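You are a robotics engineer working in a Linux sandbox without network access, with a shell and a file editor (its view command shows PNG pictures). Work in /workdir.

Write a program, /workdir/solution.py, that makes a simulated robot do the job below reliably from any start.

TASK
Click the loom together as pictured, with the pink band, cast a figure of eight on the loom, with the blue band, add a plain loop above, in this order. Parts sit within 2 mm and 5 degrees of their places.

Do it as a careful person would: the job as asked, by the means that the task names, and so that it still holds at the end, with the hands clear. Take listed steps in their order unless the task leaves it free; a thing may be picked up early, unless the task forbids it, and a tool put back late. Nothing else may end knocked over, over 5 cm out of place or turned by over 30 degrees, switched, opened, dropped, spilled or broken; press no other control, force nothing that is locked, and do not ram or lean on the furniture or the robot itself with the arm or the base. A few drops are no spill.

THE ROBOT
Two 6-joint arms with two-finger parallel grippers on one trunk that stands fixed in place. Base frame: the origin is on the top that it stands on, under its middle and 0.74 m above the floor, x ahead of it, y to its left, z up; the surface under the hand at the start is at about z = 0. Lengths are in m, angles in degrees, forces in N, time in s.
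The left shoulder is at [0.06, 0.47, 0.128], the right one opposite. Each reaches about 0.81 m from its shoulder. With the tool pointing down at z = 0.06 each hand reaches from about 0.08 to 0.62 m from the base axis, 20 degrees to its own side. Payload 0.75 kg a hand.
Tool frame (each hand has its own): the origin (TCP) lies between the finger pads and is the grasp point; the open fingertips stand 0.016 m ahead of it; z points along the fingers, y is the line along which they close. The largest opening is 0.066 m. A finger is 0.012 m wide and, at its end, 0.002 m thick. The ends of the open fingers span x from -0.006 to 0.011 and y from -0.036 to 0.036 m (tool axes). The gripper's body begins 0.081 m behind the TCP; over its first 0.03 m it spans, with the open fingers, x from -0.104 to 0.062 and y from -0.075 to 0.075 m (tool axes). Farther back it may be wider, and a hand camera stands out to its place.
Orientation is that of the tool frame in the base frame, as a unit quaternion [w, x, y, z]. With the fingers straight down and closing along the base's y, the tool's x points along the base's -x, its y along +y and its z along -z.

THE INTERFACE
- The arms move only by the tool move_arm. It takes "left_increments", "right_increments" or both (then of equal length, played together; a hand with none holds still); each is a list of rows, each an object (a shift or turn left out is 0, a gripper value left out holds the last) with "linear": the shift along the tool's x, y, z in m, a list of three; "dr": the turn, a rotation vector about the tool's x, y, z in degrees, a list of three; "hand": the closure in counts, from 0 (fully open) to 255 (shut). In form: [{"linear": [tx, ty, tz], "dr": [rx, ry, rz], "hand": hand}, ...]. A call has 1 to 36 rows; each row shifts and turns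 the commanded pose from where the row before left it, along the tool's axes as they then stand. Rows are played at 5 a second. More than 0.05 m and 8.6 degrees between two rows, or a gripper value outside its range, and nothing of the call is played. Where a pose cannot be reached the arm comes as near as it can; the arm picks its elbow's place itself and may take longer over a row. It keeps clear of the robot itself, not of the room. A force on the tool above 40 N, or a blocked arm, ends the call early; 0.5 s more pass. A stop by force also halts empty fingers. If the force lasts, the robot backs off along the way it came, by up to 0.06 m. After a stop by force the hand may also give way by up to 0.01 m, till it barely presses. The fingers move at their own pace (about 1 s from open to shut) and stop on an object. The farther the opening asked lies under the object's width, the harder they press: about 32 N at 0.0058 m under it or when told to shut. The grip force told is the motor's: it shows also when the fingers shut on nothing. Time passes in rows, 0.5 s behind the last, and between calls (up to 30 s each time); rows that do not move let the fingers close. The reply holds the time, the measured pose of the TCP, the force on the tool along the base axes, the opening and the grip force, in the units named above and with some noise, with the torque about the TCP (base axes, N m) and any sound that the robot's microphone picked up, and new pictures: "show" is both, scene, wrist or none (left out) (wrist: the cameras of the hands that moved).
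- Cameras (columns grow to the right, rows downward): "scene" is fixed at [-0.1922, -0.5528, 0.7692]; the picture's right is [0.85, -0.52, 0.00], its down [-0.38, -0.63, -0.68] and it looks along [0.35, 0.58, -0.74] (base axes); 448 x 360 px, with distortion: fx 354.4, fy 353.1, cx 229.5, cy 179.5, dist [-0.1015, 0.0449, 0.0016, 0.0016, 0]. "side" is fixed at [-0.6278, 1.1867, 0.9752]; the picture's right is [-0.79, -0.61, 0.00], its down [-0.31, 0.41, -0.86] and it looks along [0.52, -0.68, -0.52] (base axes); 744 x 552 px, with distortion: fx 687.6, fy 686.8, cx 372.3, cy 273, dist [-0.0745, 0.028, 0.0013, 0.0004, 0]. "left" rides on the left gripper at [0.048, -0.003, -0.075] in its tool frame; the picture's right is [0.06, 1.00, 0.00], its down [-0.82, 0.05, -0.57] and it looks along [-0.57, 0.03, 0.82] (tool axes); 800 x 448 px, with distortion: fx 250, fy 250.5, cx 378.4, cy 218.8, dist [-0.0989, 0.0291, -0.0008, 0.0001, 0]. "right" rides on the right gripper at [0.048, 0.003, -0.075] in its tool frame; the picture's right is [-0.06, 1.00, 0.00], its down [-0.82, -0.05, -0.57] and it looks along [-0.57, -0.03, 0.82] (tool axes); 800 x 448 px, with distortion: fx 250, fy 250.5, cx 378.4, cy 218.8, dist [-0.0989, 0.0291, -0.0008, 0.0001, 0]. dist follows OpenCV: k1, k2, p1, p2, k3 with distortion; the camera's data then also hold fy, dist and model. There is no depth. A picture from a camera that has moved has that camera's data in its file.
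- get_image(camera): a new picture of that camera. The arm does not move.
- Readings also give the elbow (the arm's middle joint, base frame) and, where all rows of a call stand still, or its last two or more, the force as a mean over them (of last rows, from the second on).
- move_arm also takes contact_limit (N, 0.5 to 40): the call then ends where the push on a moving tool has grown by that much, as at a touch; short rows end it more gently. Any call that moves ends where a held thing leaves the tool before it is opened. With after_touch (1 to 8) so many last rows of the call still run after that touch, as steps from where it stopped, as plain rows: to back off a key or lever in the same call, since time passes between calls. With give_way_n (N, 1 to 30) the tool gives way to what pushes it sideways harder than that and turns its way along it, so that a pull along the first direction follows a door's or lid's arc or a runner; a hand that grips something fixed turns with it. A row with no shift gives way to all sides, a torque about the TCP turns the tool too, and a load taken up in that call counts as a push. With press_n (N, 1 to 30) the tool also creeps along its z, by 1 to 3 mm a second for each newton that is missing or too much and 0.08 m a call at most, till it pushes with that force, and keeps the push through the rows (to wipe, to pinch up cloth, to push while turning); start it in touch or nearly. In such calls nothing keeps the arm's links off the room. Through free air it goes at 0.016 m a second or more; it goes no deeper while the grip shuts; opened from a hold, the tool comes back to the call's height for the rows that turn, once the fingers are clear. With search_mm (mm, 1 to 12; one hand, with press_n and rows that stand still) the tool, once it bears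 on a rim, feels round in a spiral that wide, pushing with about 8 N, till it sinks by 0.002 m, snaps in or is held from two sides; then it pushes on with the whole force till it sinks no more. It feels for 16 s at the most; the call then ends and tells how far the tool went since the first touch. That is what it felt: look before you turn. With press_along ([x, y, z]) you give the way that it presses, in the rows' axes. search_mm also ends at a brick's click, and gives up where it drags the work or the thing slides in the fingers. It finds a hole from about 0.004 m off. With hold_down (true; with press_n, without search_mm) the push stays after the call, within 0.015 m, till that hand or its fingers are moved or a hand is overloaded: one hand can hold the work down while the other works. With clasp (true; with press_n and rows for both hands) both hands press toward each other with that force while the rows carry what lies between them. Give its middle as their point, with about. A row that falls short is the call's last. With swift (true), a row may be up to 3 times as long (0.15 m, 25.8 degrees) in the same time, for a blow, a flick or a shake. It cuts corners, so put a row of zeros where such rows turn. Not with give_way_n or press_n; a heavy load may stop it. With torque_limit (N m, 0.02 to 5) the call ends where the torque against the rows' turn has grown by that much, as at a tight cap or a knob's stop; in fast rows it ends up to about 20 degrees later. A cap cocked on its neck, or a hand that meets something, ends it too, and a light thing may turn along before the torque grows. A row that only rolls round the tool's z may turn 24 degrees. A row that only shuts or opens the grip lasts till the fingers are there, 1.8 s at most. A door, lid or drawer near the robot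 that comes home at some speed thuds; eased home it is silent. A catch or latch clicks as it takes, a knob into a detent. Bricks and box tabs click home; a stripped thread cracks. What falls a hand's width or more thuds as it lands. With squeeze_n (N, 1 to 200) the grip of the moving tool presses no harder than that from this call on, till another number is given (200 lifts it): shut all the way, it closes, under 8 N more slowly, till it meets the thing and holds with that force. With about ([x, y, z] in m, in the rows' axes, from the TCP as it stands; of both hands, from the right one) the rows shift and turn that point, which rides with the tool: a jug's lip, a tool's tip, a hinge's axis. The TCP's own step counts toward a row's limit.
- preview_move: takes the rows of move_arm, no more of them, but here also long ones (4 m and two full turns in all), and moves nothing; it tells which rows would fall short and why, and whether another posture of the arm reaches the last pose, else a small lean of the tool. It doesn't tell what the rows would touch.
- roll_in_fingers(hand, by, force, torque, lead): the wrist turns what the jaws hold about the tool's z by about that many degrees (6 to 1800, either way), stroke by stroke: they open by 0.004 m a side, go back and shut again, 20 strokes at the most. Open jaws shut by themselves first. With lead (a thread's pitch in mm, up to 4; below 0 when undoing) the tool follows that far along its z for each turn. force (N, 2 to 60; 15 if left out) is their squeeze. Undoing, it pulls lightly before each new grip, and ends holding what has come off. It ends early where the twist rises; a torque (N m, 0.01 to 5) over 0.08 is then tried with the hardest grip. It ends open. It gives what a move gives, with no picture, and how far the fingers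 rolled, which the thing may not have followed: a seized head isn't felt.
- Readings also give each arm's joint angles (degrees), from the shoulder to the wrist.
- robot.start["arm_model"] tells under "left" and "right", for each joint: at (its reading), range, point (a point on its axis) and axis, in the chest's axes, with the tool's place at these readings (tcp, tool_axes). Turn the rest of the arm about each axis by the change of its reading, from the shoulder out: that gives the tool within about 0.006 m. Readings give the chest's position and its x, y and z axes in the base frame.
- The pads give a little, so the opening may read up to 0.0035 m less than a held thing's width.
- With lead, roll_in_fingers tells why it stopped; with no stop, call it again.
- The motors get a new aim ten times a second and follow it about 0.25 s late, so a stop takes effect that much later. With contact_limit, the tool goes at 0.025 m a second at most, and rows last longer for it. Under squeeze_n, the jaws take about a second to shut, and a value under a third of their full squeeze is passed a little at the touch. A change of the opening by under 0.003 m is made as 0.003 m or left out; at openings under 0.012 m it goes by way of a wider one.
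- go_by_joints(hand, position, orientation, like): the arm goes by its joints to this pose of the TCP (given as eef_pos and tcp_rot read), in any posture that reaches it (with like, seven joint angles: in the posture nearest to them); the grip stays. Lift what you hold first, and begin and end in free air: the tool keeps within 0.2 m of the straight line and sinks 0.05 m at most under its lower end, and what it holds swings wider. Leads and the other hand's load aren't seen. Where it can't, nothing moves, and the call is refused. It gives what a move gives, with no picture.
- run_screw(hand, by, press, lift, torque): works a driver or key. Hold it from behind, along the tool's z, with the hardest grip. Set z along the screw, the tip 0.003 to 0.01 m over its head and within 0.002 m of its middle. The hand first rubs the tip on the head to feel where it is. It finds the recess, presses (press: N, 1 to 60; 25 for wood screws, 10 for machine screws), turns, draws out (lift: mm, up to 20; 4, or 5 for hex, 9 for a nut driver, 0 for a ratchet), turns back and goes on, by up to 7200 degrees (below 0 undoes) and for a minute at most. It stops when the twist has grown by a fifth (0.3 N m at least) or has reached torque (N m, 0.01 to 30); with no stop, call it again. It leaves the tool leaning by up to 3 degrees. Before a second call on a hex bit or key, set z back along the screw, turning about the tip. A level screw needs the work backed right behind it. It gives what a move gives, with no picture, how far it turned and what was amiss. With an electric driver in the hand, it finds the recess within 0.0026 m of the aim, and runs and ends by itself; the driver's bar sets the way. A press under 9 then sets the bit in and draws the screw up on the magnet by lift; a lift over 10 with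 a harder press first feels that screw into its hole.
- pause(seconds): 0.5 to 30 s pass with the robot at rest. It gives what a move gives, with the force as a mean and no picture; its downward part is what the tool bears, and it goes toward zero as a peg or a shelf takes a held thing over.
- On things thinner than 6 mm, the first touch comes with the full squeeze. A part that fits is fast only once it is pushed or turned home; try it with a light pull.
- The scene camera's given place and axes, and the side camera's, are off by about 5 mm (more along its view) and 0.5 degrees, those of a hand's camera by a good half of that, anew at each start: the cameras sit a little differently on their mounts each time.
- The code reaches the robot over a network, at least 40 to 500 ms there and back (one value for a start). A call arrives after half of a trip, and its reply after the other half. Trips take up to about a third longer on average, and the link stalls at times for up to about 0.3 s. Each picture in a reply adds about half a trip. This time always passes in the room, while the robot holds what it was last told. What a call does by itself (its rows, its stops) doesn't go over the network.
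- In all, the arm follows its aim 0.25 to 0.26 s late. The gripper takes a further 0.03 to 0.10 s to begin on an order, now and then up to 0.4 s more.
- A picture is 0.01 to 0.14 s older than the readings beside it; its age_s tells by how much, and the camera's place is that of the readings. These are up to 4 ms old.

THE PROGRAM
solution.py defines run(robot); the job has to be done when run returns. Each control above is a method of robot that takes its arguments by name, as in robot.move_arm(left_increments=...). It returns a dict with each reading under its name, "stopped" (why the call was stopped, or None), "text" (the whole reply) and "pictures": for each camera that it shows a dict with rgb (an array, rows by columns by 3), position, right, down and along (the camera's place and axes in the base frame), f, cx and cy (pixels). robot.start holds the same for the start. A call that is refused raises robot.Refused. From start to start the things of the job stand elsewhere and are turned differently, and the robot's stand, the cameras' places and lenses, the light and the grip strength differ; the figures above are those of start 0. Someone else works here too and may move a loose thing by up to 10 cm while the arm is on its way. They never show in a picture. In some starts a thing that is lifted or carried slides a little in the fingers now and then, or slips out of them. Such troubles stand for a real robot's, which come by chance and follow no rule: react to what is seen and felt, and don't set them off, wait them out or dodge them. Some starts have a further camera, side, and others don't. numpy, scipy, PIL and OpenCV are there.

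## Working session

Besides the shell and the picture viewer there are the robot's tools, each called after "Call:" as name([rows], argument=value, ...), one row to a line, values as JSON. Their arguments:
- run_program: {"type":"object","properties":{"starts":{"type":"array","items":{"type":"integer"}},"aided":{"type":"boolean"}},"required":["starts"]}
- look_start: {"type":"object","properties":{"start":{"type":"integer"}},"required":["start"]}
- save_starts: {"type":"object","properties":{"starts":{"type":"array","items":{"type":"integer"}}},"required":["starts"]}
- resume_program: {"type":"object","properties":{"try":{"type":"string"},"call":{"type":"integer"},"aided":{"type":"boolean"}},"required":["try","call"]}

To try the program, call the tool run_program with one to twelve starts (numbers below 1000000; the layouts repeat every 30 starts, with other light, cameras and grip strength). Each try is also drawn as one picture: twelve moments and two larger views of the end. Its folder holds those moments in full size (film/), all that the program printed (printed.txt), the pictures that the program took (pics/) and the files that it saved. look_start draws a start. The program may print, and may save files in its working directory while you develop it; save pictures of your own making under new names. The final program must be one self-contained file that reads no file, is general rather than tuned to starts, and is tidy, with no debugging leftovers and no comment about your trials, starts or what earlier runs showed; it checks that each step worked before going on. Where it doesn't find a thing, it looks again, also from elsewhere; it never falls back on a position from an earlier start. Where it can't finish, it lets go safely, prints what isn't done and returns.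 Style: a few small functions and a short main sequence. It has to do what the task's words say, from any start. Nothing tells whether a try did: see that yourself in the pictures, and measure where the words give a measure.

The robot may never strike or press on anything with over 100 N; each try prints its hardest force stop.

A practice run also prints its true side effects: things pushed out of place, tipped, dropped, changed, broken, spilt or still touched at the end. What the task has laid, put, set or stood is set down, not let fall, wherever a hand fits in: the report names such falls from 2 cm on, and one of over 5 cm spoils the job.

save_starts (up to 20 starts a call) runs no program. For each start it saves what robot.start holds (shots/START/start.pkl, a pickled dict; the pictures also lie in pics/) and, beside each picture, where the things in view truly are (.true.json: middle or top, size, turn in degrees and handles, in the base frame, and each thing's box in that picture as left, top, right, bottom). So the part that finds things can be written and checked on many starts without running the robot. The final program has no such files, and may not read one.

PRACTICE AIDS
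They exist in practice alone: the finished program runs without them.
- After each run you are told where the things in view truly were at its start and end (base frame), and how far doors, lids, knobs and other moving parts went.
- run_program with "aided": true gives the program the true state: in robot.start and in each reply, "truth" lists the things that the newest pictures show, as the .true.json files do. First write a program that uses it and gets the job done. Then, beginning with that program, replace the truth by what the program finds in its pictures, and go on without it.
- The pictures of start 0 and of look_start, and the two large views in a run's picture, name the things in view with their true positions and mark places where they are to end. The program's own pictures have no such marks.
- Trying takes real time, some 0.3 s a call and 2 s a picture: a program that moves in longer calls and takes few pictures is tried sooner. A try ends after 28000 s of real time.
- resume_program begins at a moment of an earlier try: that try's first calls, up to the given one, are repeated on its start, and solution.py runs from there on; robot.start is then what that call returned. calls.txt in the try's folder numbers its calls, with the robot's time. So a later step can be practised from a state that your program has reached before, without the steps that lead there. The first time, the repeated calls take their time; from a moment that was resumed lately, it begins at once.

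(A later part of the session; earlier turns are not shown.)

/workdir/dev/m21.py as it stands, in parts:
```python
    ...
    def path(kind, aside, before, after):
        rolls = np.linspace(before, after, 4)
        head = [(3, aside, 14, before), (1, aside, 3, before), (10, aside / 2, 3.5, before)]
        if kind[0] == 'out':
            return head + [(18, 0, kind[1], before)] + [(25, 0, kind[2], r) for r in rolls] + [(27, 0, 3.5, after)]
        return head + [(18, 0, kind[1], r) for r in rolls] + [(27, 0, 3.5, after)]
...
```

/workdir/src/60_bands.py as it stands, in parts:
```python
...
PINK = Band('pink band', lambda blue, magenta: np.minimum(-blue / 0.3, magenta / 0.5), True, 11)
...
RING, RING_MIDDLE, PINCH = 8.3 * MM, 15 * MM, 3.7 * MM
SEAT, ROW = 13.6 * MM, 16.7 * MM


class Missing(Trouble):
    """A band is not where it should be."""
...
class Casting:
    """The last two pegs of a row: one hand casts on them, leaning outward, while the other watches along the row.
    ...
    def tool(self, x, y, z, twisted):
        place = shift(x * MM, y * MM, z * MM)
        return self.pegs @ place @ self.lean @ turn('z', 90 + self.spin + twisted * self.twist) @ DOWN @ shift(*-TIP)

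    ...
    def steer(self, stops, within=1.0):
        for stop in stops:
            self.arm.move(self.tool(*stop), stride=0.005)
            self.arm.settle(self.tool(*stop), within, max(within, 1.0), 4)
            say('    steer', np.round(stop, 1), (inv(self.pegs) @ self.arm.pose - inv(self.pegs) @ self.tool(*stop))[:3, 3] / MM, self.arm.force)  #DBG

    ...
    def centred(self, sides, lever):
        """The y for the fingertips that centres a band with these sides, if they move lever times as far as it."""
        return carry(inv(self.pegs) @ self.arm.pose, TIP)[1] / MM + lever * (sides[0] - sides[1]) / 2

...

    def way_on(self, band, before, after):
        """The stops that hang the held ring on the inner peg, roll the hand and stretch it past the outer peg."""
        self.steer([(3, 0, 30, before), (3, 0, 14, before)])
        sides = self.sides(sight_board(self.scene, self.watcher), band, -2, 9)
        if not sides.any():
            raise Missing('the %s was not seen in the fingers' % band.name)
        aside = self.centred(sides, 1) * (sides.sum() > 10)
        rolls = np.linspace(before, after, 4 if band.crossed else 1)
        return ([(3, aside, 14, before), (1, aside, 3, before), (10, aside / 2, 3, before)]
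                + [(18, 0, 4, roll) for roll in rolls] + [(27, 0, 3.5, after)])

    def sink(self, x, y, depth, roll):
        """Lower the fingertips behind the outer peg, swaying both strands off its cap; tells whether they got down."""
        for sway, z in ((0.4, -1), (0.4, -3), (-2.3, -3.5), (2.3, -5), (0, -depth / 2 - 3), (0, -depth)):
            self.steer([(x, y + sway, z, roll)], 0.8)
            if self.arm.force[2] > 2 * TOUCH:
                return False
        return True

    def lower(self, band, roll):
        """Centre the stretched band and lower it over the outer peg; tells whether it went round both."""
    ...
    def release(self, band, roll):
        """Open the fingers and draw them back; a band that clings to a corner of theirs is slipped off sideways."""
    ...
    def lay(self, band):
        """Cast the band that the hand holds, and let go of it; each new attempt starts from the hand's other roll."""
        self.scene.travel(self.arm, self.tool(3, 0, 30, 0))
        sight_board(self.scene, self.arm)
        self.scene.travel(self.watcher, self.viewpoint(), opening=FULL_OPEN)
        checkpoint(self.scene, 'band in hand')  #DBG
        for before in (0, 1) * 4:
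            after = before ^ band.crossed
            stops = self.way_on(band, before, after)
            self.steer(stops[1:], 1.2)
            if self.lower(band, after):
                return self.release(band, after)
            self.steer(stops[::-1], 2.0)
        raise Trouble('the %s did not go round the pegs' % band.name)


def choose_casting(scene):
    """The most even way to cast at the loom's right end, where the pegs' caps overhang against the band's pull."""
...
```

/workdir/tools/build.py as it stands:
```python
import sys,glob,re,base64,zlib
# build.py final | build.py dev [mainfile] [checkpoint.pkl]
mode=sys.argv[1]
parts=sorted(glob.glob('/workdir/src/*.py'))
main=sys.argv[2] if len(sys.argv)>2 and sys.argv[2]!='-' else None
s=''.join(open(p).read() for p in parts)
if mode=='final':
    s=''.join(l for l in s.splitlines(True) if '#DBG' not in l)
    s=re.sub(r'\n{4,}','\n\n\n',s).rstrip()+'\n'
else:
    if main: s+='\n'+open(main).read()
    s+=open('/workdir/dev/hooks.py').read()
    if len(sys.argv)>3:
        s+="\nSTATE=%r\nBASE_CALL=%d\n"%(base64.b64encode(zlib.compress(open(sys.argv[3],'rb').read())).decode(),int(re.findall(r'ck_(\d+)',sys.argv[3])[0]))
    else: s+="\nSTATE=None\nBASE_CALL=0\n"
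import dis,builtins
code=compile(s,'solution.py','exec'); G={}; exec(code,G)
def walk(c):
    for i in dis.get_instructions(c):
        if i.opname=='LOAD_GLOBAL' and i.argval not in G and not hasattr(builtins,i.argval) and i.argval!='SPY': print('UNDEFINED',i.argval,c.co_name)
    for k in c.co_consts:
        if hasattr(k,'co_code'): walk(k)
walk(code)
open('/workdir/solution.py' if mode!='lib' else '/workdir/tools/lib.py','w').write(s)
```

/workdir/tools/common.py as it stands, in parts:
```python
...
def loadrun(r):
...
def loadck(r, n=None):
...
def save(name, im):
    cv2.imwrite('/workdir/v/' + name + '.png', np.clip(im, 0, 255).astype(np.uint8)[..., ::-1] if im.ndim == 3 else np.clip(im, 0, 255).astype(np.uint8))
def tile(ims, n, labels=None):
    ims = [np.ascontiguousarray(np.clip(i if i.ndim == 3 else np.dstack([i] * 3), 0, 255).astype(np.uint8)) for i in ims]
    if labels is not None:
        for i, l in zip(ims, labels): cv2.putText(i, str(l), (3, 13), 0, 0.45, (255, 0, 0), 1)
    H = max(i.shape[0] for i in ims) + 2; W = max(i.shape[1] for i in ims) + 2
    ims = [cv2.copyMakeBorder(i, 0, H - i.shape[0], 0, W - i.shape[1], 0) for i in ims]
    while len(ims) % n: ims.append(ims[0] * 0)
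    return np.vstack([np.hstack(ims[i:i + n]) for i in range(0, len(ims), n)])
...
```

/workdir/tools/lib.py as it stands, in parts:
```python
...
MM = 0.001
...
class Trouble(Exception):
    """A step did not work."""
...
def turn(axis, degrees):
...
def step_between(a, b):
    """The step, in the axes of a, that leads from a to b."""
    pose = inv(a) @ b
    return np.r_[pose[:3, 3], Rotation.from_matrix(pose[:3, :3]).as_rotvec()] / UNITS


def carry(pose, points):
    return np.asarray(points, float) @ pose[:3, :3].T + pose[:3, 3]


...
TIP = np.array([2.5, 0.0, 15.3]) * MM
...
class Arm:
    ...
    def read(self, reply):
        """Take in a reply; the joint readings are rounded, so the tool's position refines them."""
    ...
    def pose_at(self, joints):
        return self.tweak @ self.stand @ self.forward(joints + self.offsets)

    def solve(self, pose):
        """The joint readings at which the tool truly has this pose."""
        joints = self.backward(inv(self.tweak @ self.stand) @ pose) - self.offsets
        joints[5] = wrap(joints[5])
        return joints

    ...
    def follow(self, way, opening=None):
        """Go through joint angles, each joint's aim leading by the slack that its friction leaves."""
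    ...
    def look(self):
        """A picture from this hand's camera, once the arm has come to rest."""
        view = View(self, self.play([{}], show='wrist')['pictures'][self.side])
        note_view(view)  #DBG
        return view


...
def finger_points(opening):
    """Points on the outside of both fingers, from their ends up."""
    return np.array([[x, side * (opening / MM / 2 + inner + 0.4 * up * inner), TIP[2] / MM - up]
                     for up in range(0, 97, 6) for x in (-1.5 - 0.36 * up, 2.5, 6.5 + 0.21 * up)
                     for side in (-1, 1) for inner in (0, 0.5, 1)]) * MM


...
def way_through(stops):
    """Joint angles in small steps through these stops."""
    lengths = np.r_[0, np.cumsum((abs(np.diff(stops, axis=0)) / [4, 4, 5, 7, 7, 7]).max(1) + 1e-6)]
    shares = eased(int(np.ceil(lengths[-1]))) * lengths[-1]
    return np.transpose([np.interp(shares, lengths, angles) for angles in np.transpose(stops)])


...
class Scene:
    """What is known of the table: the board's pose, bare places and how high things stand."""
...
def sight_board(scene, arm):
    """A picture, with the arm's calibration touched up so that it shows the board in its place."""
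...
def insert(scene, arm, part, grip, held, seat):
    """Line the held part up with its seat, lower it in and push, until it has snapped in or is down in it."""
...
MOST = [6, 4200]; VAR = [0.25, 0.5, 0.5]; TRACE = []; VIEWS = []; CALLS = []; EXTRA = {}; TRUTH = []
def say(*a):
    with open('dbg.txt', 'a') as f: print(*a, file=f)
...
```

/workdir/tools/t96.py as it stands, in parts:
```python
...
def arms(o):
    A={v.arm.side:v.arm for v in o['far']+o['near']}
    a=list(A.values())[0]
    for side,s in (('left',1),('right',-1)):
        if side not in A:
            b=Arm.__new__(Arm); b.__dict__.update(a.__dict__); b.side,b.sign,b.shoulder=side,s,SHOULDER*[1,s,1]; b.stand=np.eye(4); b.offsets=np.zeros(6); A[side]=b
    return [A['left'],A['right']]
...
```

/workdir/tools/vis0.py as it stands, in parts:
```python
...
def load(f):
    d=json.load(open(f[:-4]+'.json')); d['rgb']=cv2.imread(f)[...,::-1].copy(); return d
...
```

```bash
cd /workdir; ls runs | tail -3; grep "RESULT\|hooked\|sides" runs/058_start100/dbg.txt | cut -c1-150 | head -120
```

```text
057_start100
057_start101
058_start100
    sides l2 pink band -2 9 1.0 [-8.2  9. ]
    sides l3 pink band 20 2 1.0 [-0.4  6.2]
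    sides l3 pink band 3.5 -3 1.0 [-2.8  4. ]
    sides l3 pink band 20 2 1.0 [-0.4  6.2]
    sides l4 pink band 17 -8.8 1.0 [-4.6 -2.6]
    sides l5 pink band 20 2 1.0 [-5.6  3. ]
    sides l5 pink band 3.5 -3 1.0 [-3.4  3.8]
    sides l5 pink band 20 2 1.0 [-5.6  3. ]
    sides l6 pink band 17 -8.8 1.0 [1.6 4.2]
    sides l7 pink band 20 2 1.0 [-2.8  4.8]
    sides l7 pink band 3.5 -3 1.0 [-3.2  4. ]
    sides l7 pink band 20 2 1.0 [-2.8  4.8]
    sides l8 pink band 17 -8.8 1.0 [-4.   4.2]
    hooked l8 pink band -8.8 [-2.6 -4.2 -4.2 -4.2 -4.  -4. ] [2.6 4.4 4.6 4.6 4.6 4.6]
RESULT ('out', 5, 4) 0 False l8
    sides l9 pink band -2 9 1.0 [-7.8  7. ]
    sides l10 pink band 20 2 0.99 [-7.6  7.4]
    sides l10 pink band 3.5 -3 0.0 None
RESULT ('out', 5, 4) 1 False l10
    sides l11 pink band -2 9 1.0 [-7.6 -1.6]
    sides l12 pink band 20 2 1.0 [-5.4  1.8]
    sides l12 pink band 3.5 -3 0.0 None
RESULT ('out', 6, 4) 0 False l12
    sides l13 pink band -2 9 1.0 [-8.8  7.2]
    sides l14 pink band 20 2 0.99 [-7.   8.2]
    sides l14 pink band 3.5 -3 0.0 None
RESULT ('out', 6, 4) 1 False l14
    sides l15 pink band -2 9 1.0 [-7.2 -2.2]
    sides l16 pink band 20 2 1.0 [-4.2  7.6]
    sides l16 pink band 3.5 -3 0.0 None
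RESULT ('out', 7.5, 5) 0 False l16
    sides l17 pink band -2 9 1.0 [-7.6 -1.6]
    sides l18 pink band 20 2 0.99 [-7.6  5.6]
    sides l18 pink band 3.5 -3 0.0 None
RESULT ('out', 7.5, 5) 1 False l18
    sides l19 pink band -2 9 1.0 [-9.6  6.4]
    sides l20 pink band 20 2 0.97 [-5.4  9.4]
    sides l20 pink band 3.5 -3 0.0 None
RESULT ('mid', 5.5) 0 False l20
    sides l21 pink band -2 9 1.0 [-8.   7.6]
    sides l22 pink band 20 2 1.0 [-8.  10.2]
    sides l22 pink band 3.5 -3 0.0 None
RESULT ('mid', 5.5) 1 False l22
    sides l23 pink band -2 9 1.0 [-9.6  5.8]
    sides l24 pink band 20 2 1.0 [-6.   8.8]
    sides l24 pink band 3.5 -3 0.0 None
RESULT ('mid', 7) 0 False l24
    sides l25 pink band -2 9 1.0 [-6.4 -0.8]
    sides l26 pink band 20 2 1.0 [-9.4  8.2]
    sides l26 pink band 3.5 -3 0.0 None
RESULT ('mid', 7) 1 False l26
    sides l27 pink band -2 9 1.0 [-8.4  6.6]
    sides l28 pink band 20 2 0.95 [-5.   8.8]
    sides l28 pink band 3.5 -3 0.0 None
RESULT ('out', 5, 4) 0 False l28
    sides l29 pink band -2 9 1.0 [-7.6  6.8]
    sides l30 pink band 20 2 0.99 [-8.8  7.2]
    sides l30 pink band 3.5 -3 0.0 None
RESULT ('out', 5, 4) 1 False l30
    sides l31 pink band -2 9 1.0 [-7.6  9.8]
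    sides l32 pink band 20 2 1.0 [-1.   6.4]
    sides l32 pink band 3.5 -3 1.0 [-3.4  5. ]
    sides l32 pink band 20 2 1.0 [-1.   6.4]
    sides l33 pink band 17 -8.8 1.0 [-4.4 -2.4]
    sides l34 pink band 20 2 1.0 [-3.   2.4]
    sides l34 pink band 3.5 -3 1.0 [-5.   3.8]
    sides l34 pink band 20 2 1.0 [-3.   2.4]
    sides l35 pink band 17 -8.8 0.98 [-4.4  3.6]
    hooked l35 pink band -8.8 [ 1.8 -4.4 -4.4 -4.4 -4.4 -4.4] [4.6 4.6 4.4 4.2 4.2 4. ]
RESULT ('out', 6, 4) 0 False l35
    sides l36 pink band -2 9 1.0 [-3.6  7.2]
    sides l37 pink band 20 2 1.0 [-5.6  5.4]
    sides l37 pink band 3.5 -3 1.0 [-3.   2.8]
    sides l37 pink band 20 2 1.0 [-5.6  5.4]
    sides l38 pink band 17 -8.8 1.0 [-4.4  4.8]
    hooked l38 pink band -8.8 [-2.6 -1.2 -1.  -2.  -3.  -3.8] [2.8 1.6 1.6 2.2 3.  3.8]
RESULT ('out', 6, 4) 1 True l38
    sides l39 pink band -2 9 1.0 [-7.8  9. ]
    sides l40 pink band 20 2 1.0 [-4.8  5.6]
    sides l40 pink band 3.5 -3 1.0 [-3.2  3. ]
    sides l40 pink band 20 2 1.0 [-4.8  5.6]
    sides l41 pink band 17 -8.8 1.0 [-4.8  4.4]
    hooked l41 pink band -8.8 [-2.6 -1.6 -1.4 -2.2 -3.2 -4. ] [2.4 1.2 1.  1.8 2.6 3.4]
RESULT ('out', 7.5, 5) 0 True l41
    sides l42 pink band -2 9 1.0 [-9.  8.]
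    sides l43 pink band 20 2 1.0 [-5.6  4.6]
    sides l43 pink band 3.5 -3 1.0 [-3.2  3.2]
    sides l43 pink band 20 2 1.0 [-5.6  4.6]
    sides l44 pink band 17 -8.8 1.0 [-4.6  4.6]
    hooked l44 pink band -8.8 [-2.6 -1.4 -1.2 -2.2 -3.  -3.8] [2.2 1.2 1.2 2.  2.8 3.6]
RESULT ('out', 7.5, 5) 1 True l44
    sides l45 pink band -2 9 1.0 [-3.6  0.2]
    sides l46 pink band 20 2 1.0 [-5.8  7. ]
    sides l46 pink band 3.5 -3 1.0 [-5.   4.6]
    sides l46 pink band 20 2 1.0 [-5.8  7. ]
    sides l47 pink band 17 -8.8 1.0 [-6.4  5.6]
    hooked l47 pink band -8.8 [-5.4 -5.2 -5.6 -5.6 -5.8 -6. ] [4.4 4.6 5.  5.2 5.2 5.4]
RESULT ('mid', 5.5) 0 False l47
    sides l48 pink band -2 9 1.0 [-4.2  7.2]
    sides l49 pink band 20 2 0.98 [-7.4  8.6]
    sides l49 pink band 3.5 -3 0.0 None
RESULT ('mid', 5.5) 1 False l49
    sides l50 pink band -2 9 1.0 [-9.   7.8]
    sides l51 pink band 20 2 1.0 [-6.   5.2]
    sides l51 pink band 3.5 -3 1.0 [-3.6 -0.4]
    sides l51 pink band 20 2 1.0 [-6.   5.2]
    sides l52 pink band 17 -8.8 1.0 [-5.   4.4]
    hooked l52 pink band -8.8 [-2.6 -1.6 -1.4 -2.4 -3.2 -4. ] [2.2 1.  1.  1.8 2.6 3.6]
RESULT ('mid', 7) 0 True l52
    sides l53 pink band -2 9 1.0 [-9.  8.]
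    sides l54 pink band 20 2 1.0 [-6.4  5. ]
    sides l54 pink band 3.5 -3 1.0 [-3.2 -0.2]
    sides l54 pink band 20 2 1.0 [-6.4  5. ]
    sides l55 pink band 17 -8.8 1.0 [-6.8  9.6]
    hooked l55 pink band -8.8 [-0.  -0.  -0.  -2.  -4.6 -6. ] [0.  0.  0.  5.4 7.8 9. ]
RESULT ('mid', 7) 1 False l55
    sides l56 pink band -2 9 1.0 [-7.2 10. ]
    sides l57 pink band 20 2 0.99 [-4.4  6.4]
    sides l57 pink band 3.5 -3 1.0 [-3.2  3.2]
    sides l57 pink band 20 2 0.99 [-4.4  6.4]
```

```bash
cd /workdir; cat > /tmp/m3.py <<'E'
import sys; sys.path.insert(0,'/workdir/tools')
from common import *
log,V=loadrun(sys.argv[1])
ns=sys.argv[2:]
ims=[cv2.resize(np.clip(V[n].picture[20:190,315:435]*1.6,0,255).astype(np.uint8),None,fx=2.1,fy=2.1,interpolation=cv2.INTER_CUBIC) for n in ns]
save('a',tile(ims,6,ns))
E
python /tmp/m3.py 058 l2 l3 l4 l5 l7 l8 l9 l10 l11 l12 l13 l14 l27 l28 l39 l40 l41 l62; sed -n '/RESULT (.mid., 7) 1 False l55/,$p' runs/058_start100/dbg.txt | grep -v sides | cut -c1-100 | head -60 | grep "18\.\|RESULT"
```

```text
RESULT ('mid', 7) 1 False l55
    steer [18.  0.  7.  0.] [0.23 1.11 0.23] [-2.7 -3.1  0. ]
    steer [18.   0.   7.   0.3] [-0.7  -0.51  0.74] [ 3.6  3.  -0.9]
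    steer [18.   0.   7.   0.7] [-0.67 -0.88  0.35] [-1.5 -1.5 -1.2]
    steer [18.  0.  7.  1.] [-0.59  0.56 -0.1 ] [ 3.8  3.3 -1.4]
    steer [18.   0.   2.5  0. ] [-0.37 -0.45  0.78] [ 1.5  2.7 -0.4]
    steer [18.   0.   2.5  0.3] [0.9  1.39 0.5 ] [ 3.8 -4.1  3.9]
    steer [18.   0.   2.5  0.7] [ 0.55 -0.89  1.13] [ 3.9 -2.1 -1. ]
    steer [18.   0.   2.5  1. ] [-0.75 -0.72  0.27] [-0.2  2.5  4. ]
RESULT ('mid', 2.5) 0 True l58
    steer [18.   0.   2.5  1. ] [0.45 0.17 1.05] [-2.9 -2.3  1. ]
    steer [18.   0.   2.5  0.7] [-0.32  0.29  1.61] [-3.  -2.4  3.8]
    steer [18.   0.   2.5  0.3] [ 0.6  -1.29  0.53] [ -7.2 -11.1  10.5]
    steer [18.   0.   2.5  0. ] [0.25 0.17 0.4 ] [-1.9  1.9  2.5]
    steer [18.   0.   2.5  1. ] [-0.53 -0.41  0.44] [-1.   1.3 -0.7]
    steer [18.   0.   2.5  0.7] [-1.02 -1.18  1.05] [-2.4 -3.  11.4]
    steer [18.   0.   2.5  0.3] [-0.45 -0.7   0.86] [1.2 2.6 2.6]
    steer [18.   0.   2.5  0. ] [-0.66  0.85  0.59] [1.3 4.1 2.4]
```

View /workdir/v/a.png

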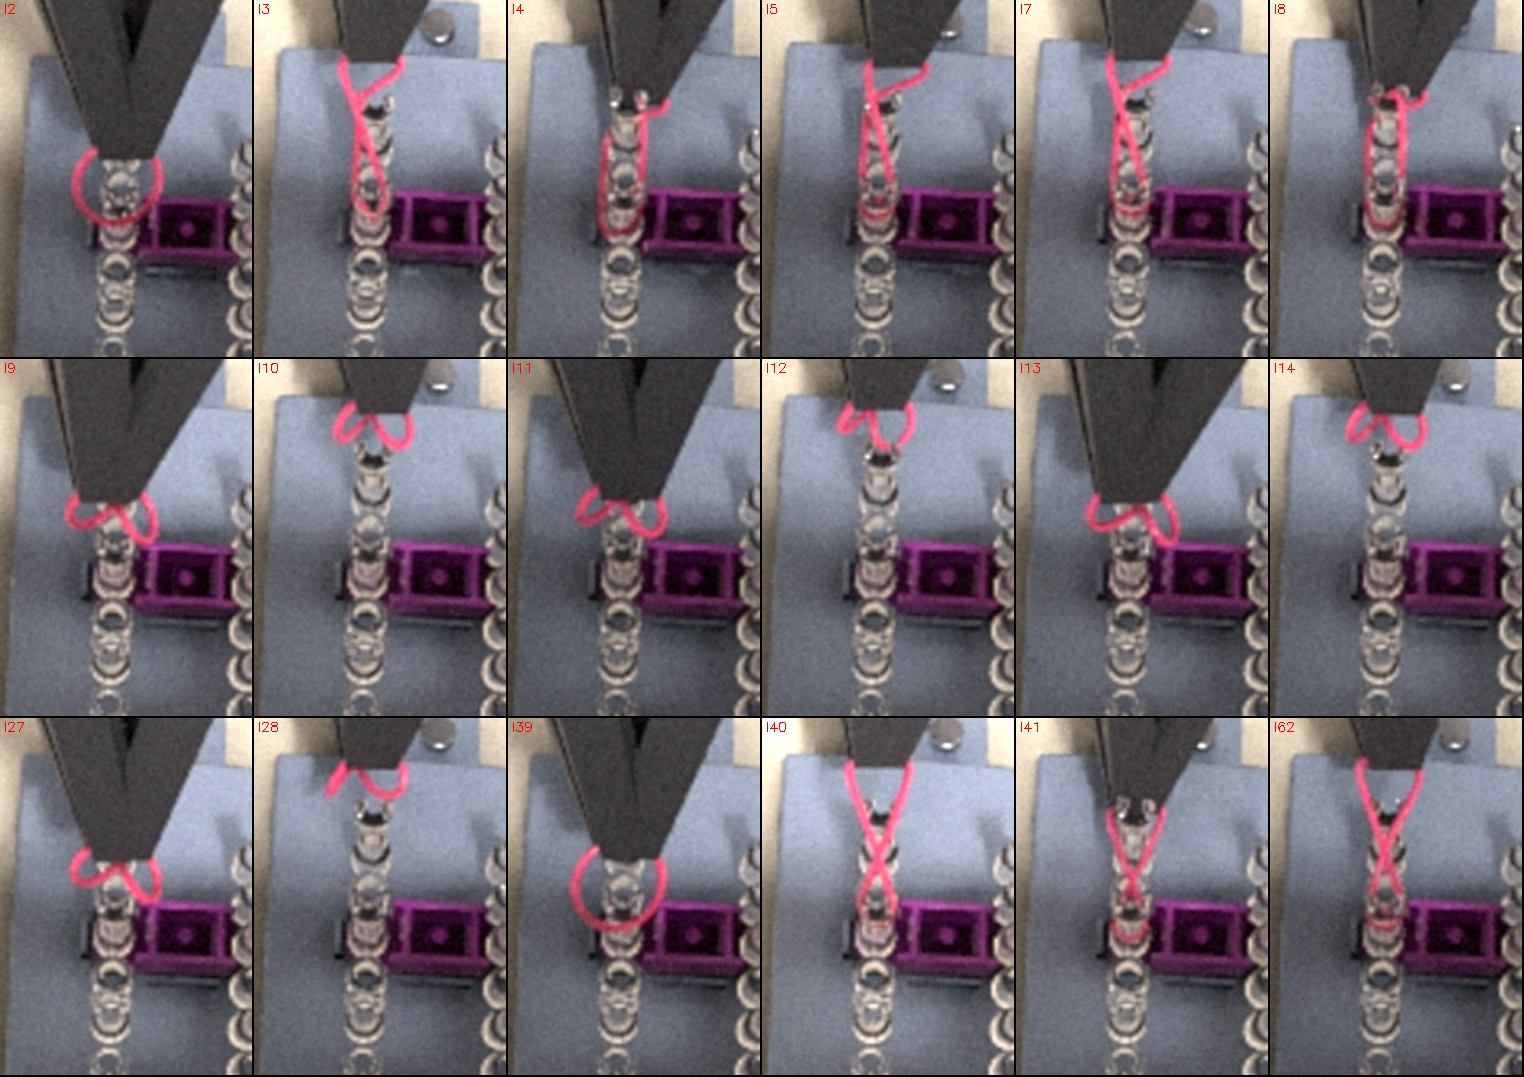

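```bash
cd /workdir; cp -r src src_bak9; cat tools/edit1.py | head -20
python - <<'E'
import re
p='src/60_bands.py'; s=open(p).read()
old=s[s.index("    def way_on(self"):s.index("    def sink(self")]
new='''    def way_on(self, band, before, after):
        """The stops that hang the held ring on the inner peg and draw it out to where the hand is rolled."""
        self.steer([(3, 0, 30, before), (3, 0, 14, before)])
        sides = self.sides(sight_board(self.scene, self.watcher), band, -2, 9)
        if not sides.any():
            raise Missing('the %s was not seen in the fingers' % band.name)
        aside = self.centred(sides, 1) * (sides.sum() > 10)
        return [(3, aside, 14, before), (1, aside, 3, before), (10, aside / 2, 4, before)]

    def roll_over(self, before, after):
        """Roll the hand over the outer peg by its last joint alone, which swings the fingertips up and clear of it."""
        self.steer([(ROLLX, (before - after) * TIP[0] / MM, ROLLZ, before)])
        if before != after:
            spin = self.arm.sign * (after - before) * self.twist
            self.arm.follow(way_through([self.arm.joints, self.arm.joints + spin * np.eye(6)[5]]))
            say('    rolled', carry(inv(self.pegs) @ self.arm.pose, TIP) / MM, step_between(self.tool(18, 0, 4, after), self.arm.pose)[3:], self.arm.force)  #DBG

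'''
s=s.replace(old,new)
old=s[s.index("            stops = self.way_on(band, before, after)"):s.index("        raise Trouble('the %s did not go round")]
new='''            stops = self.way_on(band, before)
            self.steer(stops[1:], 1.2)
            self.roll_over(before, after)
            self.steer([(27, 0, 3.5, after)], 1.2)
            if self.lower(band, after):
                return self.release(band, after)
            self.steer([(27, 0, 4.5, after)])
            self.roll_over(after, before)
            self.steer(stops[::-1], 1.2)
'''
s=s.replace(old,new).replace("def way_on(self, band, before, after):","def way_on(self, band, roll):")
a=s.index("    def way_on(self"); b=s.index("    def roll_over")
s=s[:a]+s[a:b].replace('before','roll')+s[b:]
s=s.replace("SEAT, ROW = 13.6 * MM, 16.7 * MM\n","SEAT, ROW = 13.6 * MM, 16.7 * MM\nROLLX, ROLLZ = 18.5, 4.5\n")
open(p,'w').write(s)
E
cat > dev/m21.py <<'E'
def run(robot):
    global ROLLX, ROLLZ
    MOST[:] = 12, 9000
    scene = Scene(robot); c = choose_casting(scene); band = PINK
    for ROLLX, ROLLZ in [(18.5, 4.5), (18.5, 4), (18.5, 4.5), (17, 4.5), (20, 4.5), (18.5, 5.3), (18.5, 3), (18.5, 6)]:
        for before in (0, 1):
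            after = 1 - before
            stops = c.way_on(band, before)
            c.steer(stops[1:], 1.2); c.roll_over(before, after); c.steer([(27, 0, 3.5, after)], 1.2)
            ok = c.lower(band, after)
            say('RESULT', ROLLX, ROLLZ, before, ok, VIEWS[-1].name); print(ROLLX, ROLLZ, before, ok, end='; ')
            if ok: c.steer([(27.5, 0, -4, after)])
            c.steer([(27, 0, 4.5, after)]); c.roll_over(after, before); c.steer(stops[::-1], 1.2)
    for z in (2.5, 1.8, 1.0, 0.2):
        stops = [(3, 0, 14, 0), (1, 0, 3, 0), (10, 0, 3, 0)] + [(18, 0, z, r) for r in np.linspace(0, 1, 4)] + [(27, 0, 3.5, 1)]
        c.steer(stops, 1.2); c.watcher.look(); say('LOW', z, VIEWS[-1].name); c.steer(stops[::-1], 1.2)
E
python tools/build.py lib; python - <<'E'
import sys; sys.path.insert(0,'/workdir/tools')
from common import *
sc=loadck('057_start100',1201); a=sc.arms[1]
c=Casting(sc,a,ROW,turn('y',45),15,-180)
print([a.solve(c.tool(18,0,4,r))[5].round() for r in (0,.3,.6,1)], 'sign',a.sign)
q=a.solve(c.tool(18.5,-2.5,4.5,0))
for t in np.linspace(0,1,7):
    p=inv(c.pegs)@a.pose_at(q+a.sign*c.twist*t*np.eye(6)[5]); f=carry(p,finger_points(0.001))/MM
    print(round(t,2),carry(p,TIP)/MM,'lowest',f[f[:,2].argmin()], step_between(inv(c.pegs)@c.tool(18,0,4,t),p)[3:])
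E
```

```text
def edit(name, pairs):
    p='/workdir/src/'+name; s=open(p).read()
    for a,b in pairs:
        assert s.count(a)==1,(name,s.count(a),a)
        s=s.replace(a,b)
    open(p,'w').write(s)

edit('20_view.py',[
("""def sample(image, pixels):
    pixels = np.float32(pixels)
""","""def sample(image, pixels):
    \"\"\"An image's values at rows of pixels; they are 0 outside it.\"\"\"
    pixels = np.float32(pixels)
"""),
("""        points, found, normals = find_edges(view, posed(step), *outline(posed(step)), reach, judge)
        if len(points) < 10:
""","""        points, tangents, outward = outline(posed(step))
        if len(points):
            points, found, normals = find_edges(view, posed(step), points, tangents, outward, reach, judge)
        if len(points) < 10:
[np.float64(-26.0), np.float64(27.0), np.float64(80.0), np.float64(153.0)] sign -1
0.0 [18.5 -2.5  4.5] lowest [20.26 -5.98  2.74] [ 0. -0. -0.]
0.17 [17.58 -2.5   5.42] lowest [19.34  0.98  3.66] [-0. -0. -0.]
0.33 [16.79 -1.85  6.21] lowest [19.54 -0.09  3.46] [-0. -0. -0.]
0.5 [16.33 -0.73  6.67] lowest [19.34 -1.15  3.66] [-0.  0. -0.]
0.67 [16.33  0.56  6.67] lowest [19.34  0.98  3.66] [-0.  0. -0.]
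0.83 [16.79  1.68  6.21] lowest [19.54 -0.09  3.46] [-0.  0. -0.]
1.0 [17.58  2.33  5.42] lowest [19.34 -1.15  3.66] [-0.  0. -0.]
```

```bash
cd /workdir; python tools/build.py dev dev/m21.py runs/057_start100/ck_1201.pkl
```

```text
(no output)
```

Call:
resume_program(try="057_start100", call=1201, aided=true)

```text
start 100: the program ran to its end; ended at 2955 s after 813 calls; force stops 1, the hardest at 46 N; side effects: peg bar is still touched; picture: runs/059_start100/film.png
truly, at the start (base frame, m): cross piece middle [0.296, -0.178, 0.005], turned -109.0 degrees; cross piece middle [0.391, -0.088, 0.005], turned 1.0 degrees; cross piece middle [0.207, -0.291, 0.005], turned -25.0 degrees; cross piece middle [0.41, -0.022, 0.005], turned 135.0 degrees; peg bar middle [0.164, 0.223, 0.004], turned -75.0 degrees; peg bar middle [0.354, 0.087, 0.004], turned -101.0 degrees; peg bar middle [0.334, 0.334, 0.004], turned -118.0 degrees; peg bar middle [0.245, 0.333, 0.004], turned 69.0 degrees; loom board middle [0.285, 0.07, 0.009], turned -90.0 degrees; cast-on chart middle [0.549, -0.15, 0.089], turned -90.0 degrees; leaflet middle [0.547, 0.279, 0.133], turned -79.0 degrees
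truly, at the end (base frame, m): cross piece middle [0.285, 0.16, 0.019], turned -90.0 degrees; cross piece middle [0.285, 0.04, 0.019], turned 90.0 degrees; cross piece middle [0.285, 0.1, 0.019], turned -90.0 degrees; cross piece middle [0.285, -0.02, 0.019], turned 90.0 degrees; peg bar middle [0.302, 0.13, 0.026], turned -90.0 degrees; peg bar middle [0.268, 0.01, 0.026], turned -90.0 degrees; peg bar middle [0.302, 0.01, 0.026], turned -90.0 degrees; peg bar middle [0.268, 0.13, 0.026], turned -90.0 degrees; pink band middle [0.303, -0.034, 0.035]; loom board middle [0.285, 0.07, 0.009], turned -90.0 degrees; cast-on chart middle [0.549, -0.15, 0.089], turned -90.0 degrees; leaflet middle [0.547, 0.279, 0.133], turned -79.0 degrees
18.5 4.5 0 True; 18.5 4.5 1 True; 18.5 4 0 True; 18.5 4 1 True; 18.5 4.5 0 True; 18.5 4.5 1 True; 17 4.5 0 True; 17 4.5 1 True; 20 4.5 0 True; 20 4.5 1 False; 18.5 5.3 0 True; 18.5 5.3 1 False; 18.5 3 0 False; 18.5 3 1 False; 18.5 6 0 True; 18.5 6 1 False; CRASH Trouble('the right arm was stopped (stopped in row 6 (right hand): the force on the tool passed its limit at 46 N (the readings are from after the sto
cpu 10 calls 813 t 2955
```

```bash
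cd /workdir; grep "RESULT\|hooked\|rolled\|LOW\|call\|sides.* 20 2\|sides.* 17 \| -2 9" runs/059_start100/dbg.txt | uniq | cut -c1-130 | sed 's/pink band//' | tail -95; tail -32 runs/059_start100/dbg.txt | grep "steer\|call" | cut -c1-100
```

```text
    sides l16  -2 9 1.0 [-8.2  8.8]
    rolled [17.28  3.5   5.77] [-0.03  0.22 -0.21] [-0.6  0.5 -1.2]
    sides l17  20 2 1.0 [-5.2  5.2]
    sides l18  17 -8.8 1.0 [-4.6  5. ]
    hooked l18  -8.8 [-3.2 -2.4 -1.4 -1.8 -3.  -3.8] [2.4 1.4 0.8 1.6 2.6 3.6]
RESULT 18.5 4.5 0 True l18
    rolled [17.67 -1.23  5.82] [-0.4  -0.34  0.25] [ 0.5 -0.8 -1.5]
    sides l19  -2 9 1.0 [-9.2  7.8]
    rolled [19.15 -2.82  4.21] [-0.09  0.17  0.43] [ 0.7  0.3 -0.8]
    sides l20  20 2 0.99 [-5.8  4.6]
    sides l21  17 -8.8 1.0 [1.8 4.6]
    sides l22  20 2 1.0 [-2.6  6.8]
    sides l23  17 -8.8 0.98 [-6.4  4. ]
    hooked l23  -8.8 [-2.4 -1.4 -2.  -3.  -4.  -5. ] [2.2 1.  1.2 1.8 2.6 3.2]
RESULT 18.5 4.5 1 True l23
    rolled [17.16  3.76  7.2 ] [0.22 0.46 0.5 ] [ 2.   2.3 -0.8]
    sides l24  -2 9 1.0 [-8.6  8.4]
    rolled [15.75  1.71  6.24] [ 0.08 -0.16 -0.29] [-0.2  1.7 -1. ]
    sides l25  20 2 1.0 [-5.2  5.6]
    sides l26  17 -8.8 0.99 [-4.6  5. ]
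    hooked l26  -8.8 [-2.6 -1.4 -1.2 -2.  -3.  -3.8] [2.  1.2 1.2 2.  2.8 3.8]
RESULT 17 4.5 0 True l26
    rolled [18.59 -0.38  3.95] [-0.06 -0.08  0.38] [-0.6  0.8 -0.1]
    sides l27  -2 9 1.0 [-8.8  8.2]
    rolled [18.73 -1.06  3.79] [ 0.22 -0.28 -0.96] [-0.2  0.9 -0.5]
    sides l28  20 2 0.99 [-5.8  4.6]
    sides l29  17 -8.8 1.0 [-5.2  5. ]
    hooked l29  -8.8 [-2.  -1.2 -1.4 -2.4 -3.4 -4. ] [2.2 1.2 1.4 2.2 3.  3.8]
RESULT 17 4.5 1 True l29
    rolled [16.27  3.68  5.61] [-0.17  0.53 -0.18] [ 0.9  0.7 -0.6]
    sides l30  -2 9 1.0 [-8.   9.2]
    rolled [19.15  1.97  5.29] [ 0.02 -0.01  0.33] [ 1.   0.3 -0.8]
    sides l31  20 2 1.0 [-5.4  5. ]
    sides l32  17 -8.8 0.99 [-4.4  5.4]
    hooked l32  -8.8 [-2.6 -1.6 -1.2 -2.2 -3.2 -3.8] [2.  1.2 1.2 2.2 3.  4.2]
RESULT 20 4.5 0 True l32
    rolled [20.2  -1.44  4.4 ] [-0.09 -0.44  0.35] [-0.9  1.2 -0.5]
    sides l33  -2 9 1.0 [-8.4  8.6]
    rolled [19.68 -3.04  4.61] [-0.49 -0.16 -0.48] [-0.5  0.9 -0.7]
    sides l34  20 2 1.0 [-6.2  4.4]
    sides l35  17 -8.8 1.0 [1.8 5. ]
    sides l36  20 2 1.0 [0.4 6. ]
    sides l37  17 -8.8 1.0 [-11.2   6.6]
    hooked l37  -8.8 [-0.  -0.  -0.  -1.8 -8.  -9.8] [0.  0.  0.  0.4 4.6 6. ]
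RESULT 20 4.5 1 False l37
    rolled [17.84  1.9   7.38] [ 0.29 -0.08  0.29] [ 0.9  0.6 -0.2]
    sides l38  -2 9 1.0 [-8.8  8.4]
    rolled [18.14  1.13  5.66] [ 0.07 -0.84 -0.2 ] [ 0.6  0.8 -1.8]
    sides l39  20 2 1.0 [-5.4  4.8]
    sides l40  17 -8.8 1.0 [-4.6  5.2]
    hooked l40  -8.8 [-2.6 -1.4 -1.2 -2.2 -3.  -3.8] [2.2 1.2 1.4 2.  3.  4. ]
RESULT 18.5 5.3 0 True l40
    rolled [19.68 -2.89  5.09] [ 0.44 -0.24  0.03] [0.6 1.3 0.1]
    sides l41  -2 9 1.0 [-5.2  5.4]
    rolled [19.38 -0.38  5.85] [-0.05 -0.41  0.29] [ 1.5  2.8 -1.7]
    sides l42  20 2 1.0 [-6.8  6. ]
    sides l43  17 -8.8 1.0 [-6.   6.2]
    hooked l43  -8.8 [-5.4 -5.2 -5.4 -5.4 -5.6 -5.8] [4.6 5.  5.  5.4 5.6 5.8]
RESULT 18.5 5.3 1 False l43
    rolled [17.16  2.99  7.3 ] [0.1  0.5  0.22] [ 0.   1.5 -0.7]
    sides l44  -2 9 1.0 [-10.2   4.6]
    rolled [17.42  2.    4.65] [ 0.16  0.19 -0.63] [ 0.   1.8 -1.1]
    sides l45  20 2 0.96 [-5.2  8.2]
RESULT 18.5 3 0 False l45
    rolled [20.18 -3.15  2.38] [-0.11  0.3   0.31] [ 0.2 -0.2 -0.5]
    sides l46  -2 9 1.0 [-9.   6.6]
    rolled [19.18 -1.77  2.92] [-0.02  0.4   0.71] [-1.   0.8 -1.3]
    sides l47  20 2 1.0 [-4.8  4.8]
    sides l48  17 -8.8 1.0 [1.8 4.6]
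    sides l49  20 2 0.99 [-3.4  6.4]
    sides l50  17 -8.8 1.0 [-3.6  4.2]
    hooked l50  -8.8 [-0.  -6.6 -7.4 -7.6 -7.  -5.8] [ 0.  -3.2 -2.  -1.   1.   3.2]
RESULT 18.5 3 1 False l50
    rolled [16.85  3.47  5.18] [-0.16  0.81 -0.01] [-1.2 -1.2  0.6]
    sides l51  -2 9 1.0 [-8.2  8.8]
    rolled [17.73  1.74  6.52] [-0.   -0.4   0.05] [-1.4  0.3 -0.6]
    sides l52  20 2 1.0 [-5.6  5.2]
    sides l53  17 -8.8 1.0 [-4.6  5.4]
    hooked l53  -8.8 [-2.6 -1.4 -1.2 -2.2 -3.2 -3.8] [2.2 1.2 1.4 2.2 3.  4. ]
RESULT 18.5 6 0 True l53
    rolled [19.97 -1.94  5.64] [ 0.32 -0.17  0.44] [-0.3 -0.1 -1. ]
    sides l54  -2 9 1.0 [-3.8  6.4]
    rolled [19.2  -1.76  6.27] [-0.16 -0.12 -0.14] [-0.7  1.2 -0.7]
    sides l55  20 2 1.0 [-5.2  4.4]
    sides l56  17 -8.8 1.0 [1.2 4. ]
    sides l57  20 2 1.0 [-3.6  5.6]
    sides l58  17 -8.8 1.0 [-9.6  7.8]
    hooked l58  -8.8 [-0.  -0.  -0.  -2.  -7.  -8.6] [0.  0.  0.  1.2 5.6 7.2]
RESULT 18.5 6 1 False l58
    rolled [18.19  1.99  7.48] [ 0.11  0.17 -0.67] [ 1.4  0.9 -0.5]
LOW 2.5 l59
LOW 1.8 l60
   [call 2014 t=2955.0] stopped in row 6 (right hand): the force on the tool passed its limit at 46 N (the readings are from after
Traceback (most recent call last):
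Traceback (most recent call last):
  File "solution.py", line 1706, in steer
```

```bash
cd /workdir; ls -l --time-style=full-iso runs/058_start100/film.png runs/059_start100/film.png runs/057_start10*/film.png runs/056_start100/film.png | awk '{print $7,$9}'; uptime; python - <<'E'
import pickle,glob,collections,re
C=collections.Counter()
for f in glob.glob('runs/0[45]*/log.pkl'):
    try: log=pickle.load(open(f,'rb'))
    except Exception: continue
    for k,kw,o in log['calls']:
        for l in o.get('text','').split('\n'):
            if 'snap' in l or 'heard' in l: C[l[:100]]+=1
print(C)
log=pickle.load(open('runs/057_start100/log.pkl','rb'))
print(log['truth'][-1][1][:2])
E
```

```text
00:00:00.000000000 runs/056_start100/film.png
00:00:00.000000000 runs/057_start100/film.png
00:00:00.000000000 runs/057_start101/film.png
00:00:00.000000000 runs/058_start100/film.png
00:00:00.000000000 runs/059_start100/film.png
 15:19:26 up 18:16,  0 users,  load average: 0.01, 0.01, 0.00
Counter({'heard: snap': 299, 'heard: thud': 3})
[{'name': 'cross piece', 'centre': [0.285, 0.16, 0.019], 'size': [0.014, 0.043, 0.009], 'yaw': -90.0, 'tilt': 0, 'foot_top_z': [0.014, 0.023]}, {'name': 'cross piece', 'centre': [0.285, 0.04, 0.019], 'size': [0.014, 0.043, 0.009], 'yaw': 90.0, 'tilt': 0, 'foot_top_z': [0.014, 0.023]}]
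```

```bash
cd /workdir; cat > solution.py <<'E'
def run(robot):
    for t in robot.start.get('truth', []):
        print(t)
    print(robot.start['text'][:600])
    for cam in ('left', 'right', 'scene'):
        o = robot.get_image(camera=cam)
    for t in o.get('truth', []):
        if 'bar' in t['name'] or 'cross' in t['name']: print(t)
E
```

```text
(no output)
```

Call:
resume_program(try="056_start100", call=964, aided=true)

```text
start 100: the program ran to its end; ended at 1278 s after 3 calls; force stops 0; side effects: none; picture: runs/060_start100/film.png
truly, at the start (base frame, m): cross piece middle [0.296, -0.178, 0.005], turned -109.0 degrees; cross piece middle [0.391, -0.088, 0.005], turned 1.0 degrees; cross piece middle [0.207, -0.291, 0.005], turned -25.0 degrees; cross piece middle [0.41, -0.022, 0.005], turned 135.0 degrees; peg bar middle [0.164, 0.223, 0.004], turned -75.0 degrees; peg bar middle [0.354, 0.087, 0.004], turned -101.0 degrees; peg bar middle [0.334, 0.334, 0.004], turned -118.0 degrees; peg bar middle [0.245, 0.333, 0.004], turned 69.0 degrees; loom board middle [0.285, 0.07, 0.009], turned -90.0 degrees; cast-on chart middle [0.549, -0.15, 0.089], turned -90.0 degrees; leaflet middle [0.547, 0.279, 0.133], turned -79.0 degrees
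truly, at the end (base frame, m): cross piece middle [0.285, 0.16, 0.019], turned -90.0 degrees; cross piece middle [0.285, 0.04, 0.02], turned 90.0 degrees; cross piece middle [0.285, 0.1, 0.019], turned -90.0 degrees; cross piece middle [0.285, -0.02, 0.019], turned 90.0 degrees; peg bar middle [0.302, 0.13, 0.026], turned -90.0 degrees; peg bar middle [0.268, 0.01, 0.027], turned -90.0 degrees; peg bar middle [0.302, 0.01, 0.027], turned -90.0 degrees; peg bar middle [0.268, 0.13, 0.026], turned -90.0 degrees; pink band middle [0.299, -0.02, 0.045]; loom board middle [0.285, 0.07, 0.009], turned -90.0 degrees; cast-on chart middle [0.549, -0.15, 0.089], turned -90.0 degrees; leaflet middle [0.547, 0.279, 0.133], turned -79.0 degrees
: -90.0, 'tilt': 0, 'foot_top_z': [0.015, 0.038]}
{'name': 'peg bar', 'centre': [0.268, 0.13, 0.026], 'size': [0.109, 0.009, 0.023], 'yaw': -90.0, 'tilt': 0, 'foot_top_z': [0.014, 0.037]}
{'name': 'pink band', 'centre': [0.299, -0.02, 0.045], 'corners': [[0.292, -0.02, 0.041], [0.294, -0.025, 0.049], [0.307, -0.02, 0.049], [0.304, -0.015, 0.042]], 'top_z': 0.051}
{'name': 'loom board', 'centre': [0.285, 0.07, 0.009], 'size': [0.324, 0.084, 0.017], 'yaw': -90.0, 'tilt': 0, 'foot_top_z': [0.0, 0.017]}
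{'name': 'cast-on chart', 'centre': [0.549, -0.15, 0.089], 'size': [0.3, 0.133, 0.179], 'yaw': -90.0, 'tilt': 0, 'foot_top_z': [0.0, 0.179]}
{'name': 'leaflet', 'centre': [0.547, 0.279, 0.133], 'size': [0.42, 0.193, 0.265], 'yaw': -79.0, 'tilt': 0, 'foot_top_z': [0.0, 0.265]}
t: 1276.8
left_eef_pos: [0.2968, 0.0212, 0.0587]
left_tcp_rot: [0.212, 0.684, -0.666, 0.209]
left_wrist_force: [0.0, 0.5, 0.9]
left_mean force: [-0.13, 0.45, 1.38]
left_wrist_torque: [0.09, 0.07, -0.04]
left_width: 0.0656
left_finger_force: 0.0
left_joint angles: [54.9, 20.3, 0.0, 103.3, 37.2, 32.5, 118.7]
left_elbow: [0.152, 0.3389, 0.389]
right_eef_pos: [0.3031, -0.0339, 0.0589]
right_tcp_rot: [0.048, -0.154, 0.913, 0.374]
right_wrist_force: [-0.2, -0.2, 1.2]
right_mean force: [0.32, 0.45, 1.58]
right_wrist_torque: [0.01, 0.05, 0.07]
right_width: 0.002
right_finger_force: 33.1
right_joint an
{'name': 'cross piece', 'centre': [0.285, 0.16, 0.019], 'size': [0.014, 0.043, 0.009], 'yaw': -90.0, 'tilt': 0, 'foot_top_z': [0.014, 0.023]}
{'name': 'cross piece', 'centre': [0.285, 0.04, 0.02], 'size': [0.014, 0.043, 0.009], 'yaw': 90.0, 'tilt': 0, 'foot_top_z': [0.015, 0.025]}
{'name': 'cross piece', 'centre': [0.285, 0.1, 0.019], 'size': [0.014, 0.043, 0.009], 'yaw': -90.0, 'tilt': 0, 'foot_top_z': [0.014, 0.023]}
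{'name': 'cross piece', 'centre': [0.285, -0.02, 0.019], 'size': [0.014, 0.043, 0.009], 'yaw': 90.0, 'tilt': 0, 'foot_top_z': [0.014, 0.023]}
{'name': 'peg bar', 'centre': [0.302, 0.13, 0.026], 'size': [0.109, 0.009, 0.023], 'yaw': -90.0, 'tilt': 0, 'foot_top_z': [0.014, 0.037]}
{'name': 'peg bar', 'centre': [0.268, 0.01, 0.027], 'size': [0.109, 0.009, 0.023], 'yaw': -90.0, 'tilt': 0, 'foot_top_z': [0.015, 0.038]}
{'name': 'peg bar', 'centre': [0.302, 0.01, 0.027], 'size': [0.109, 0.009, 0.023], 'yaw': -90.0, 'tilt': 0, 'foot_top_z': [0.015, 0.038]}
{'name': 'peg bar', 'centre': [0.268, 0.13, 0.026], 'size': [0.109, 0.009, 0.023], 'yaw': -90.0, 'tilt': 0, 'foot_top_z': [0.014, 0.037]}
```

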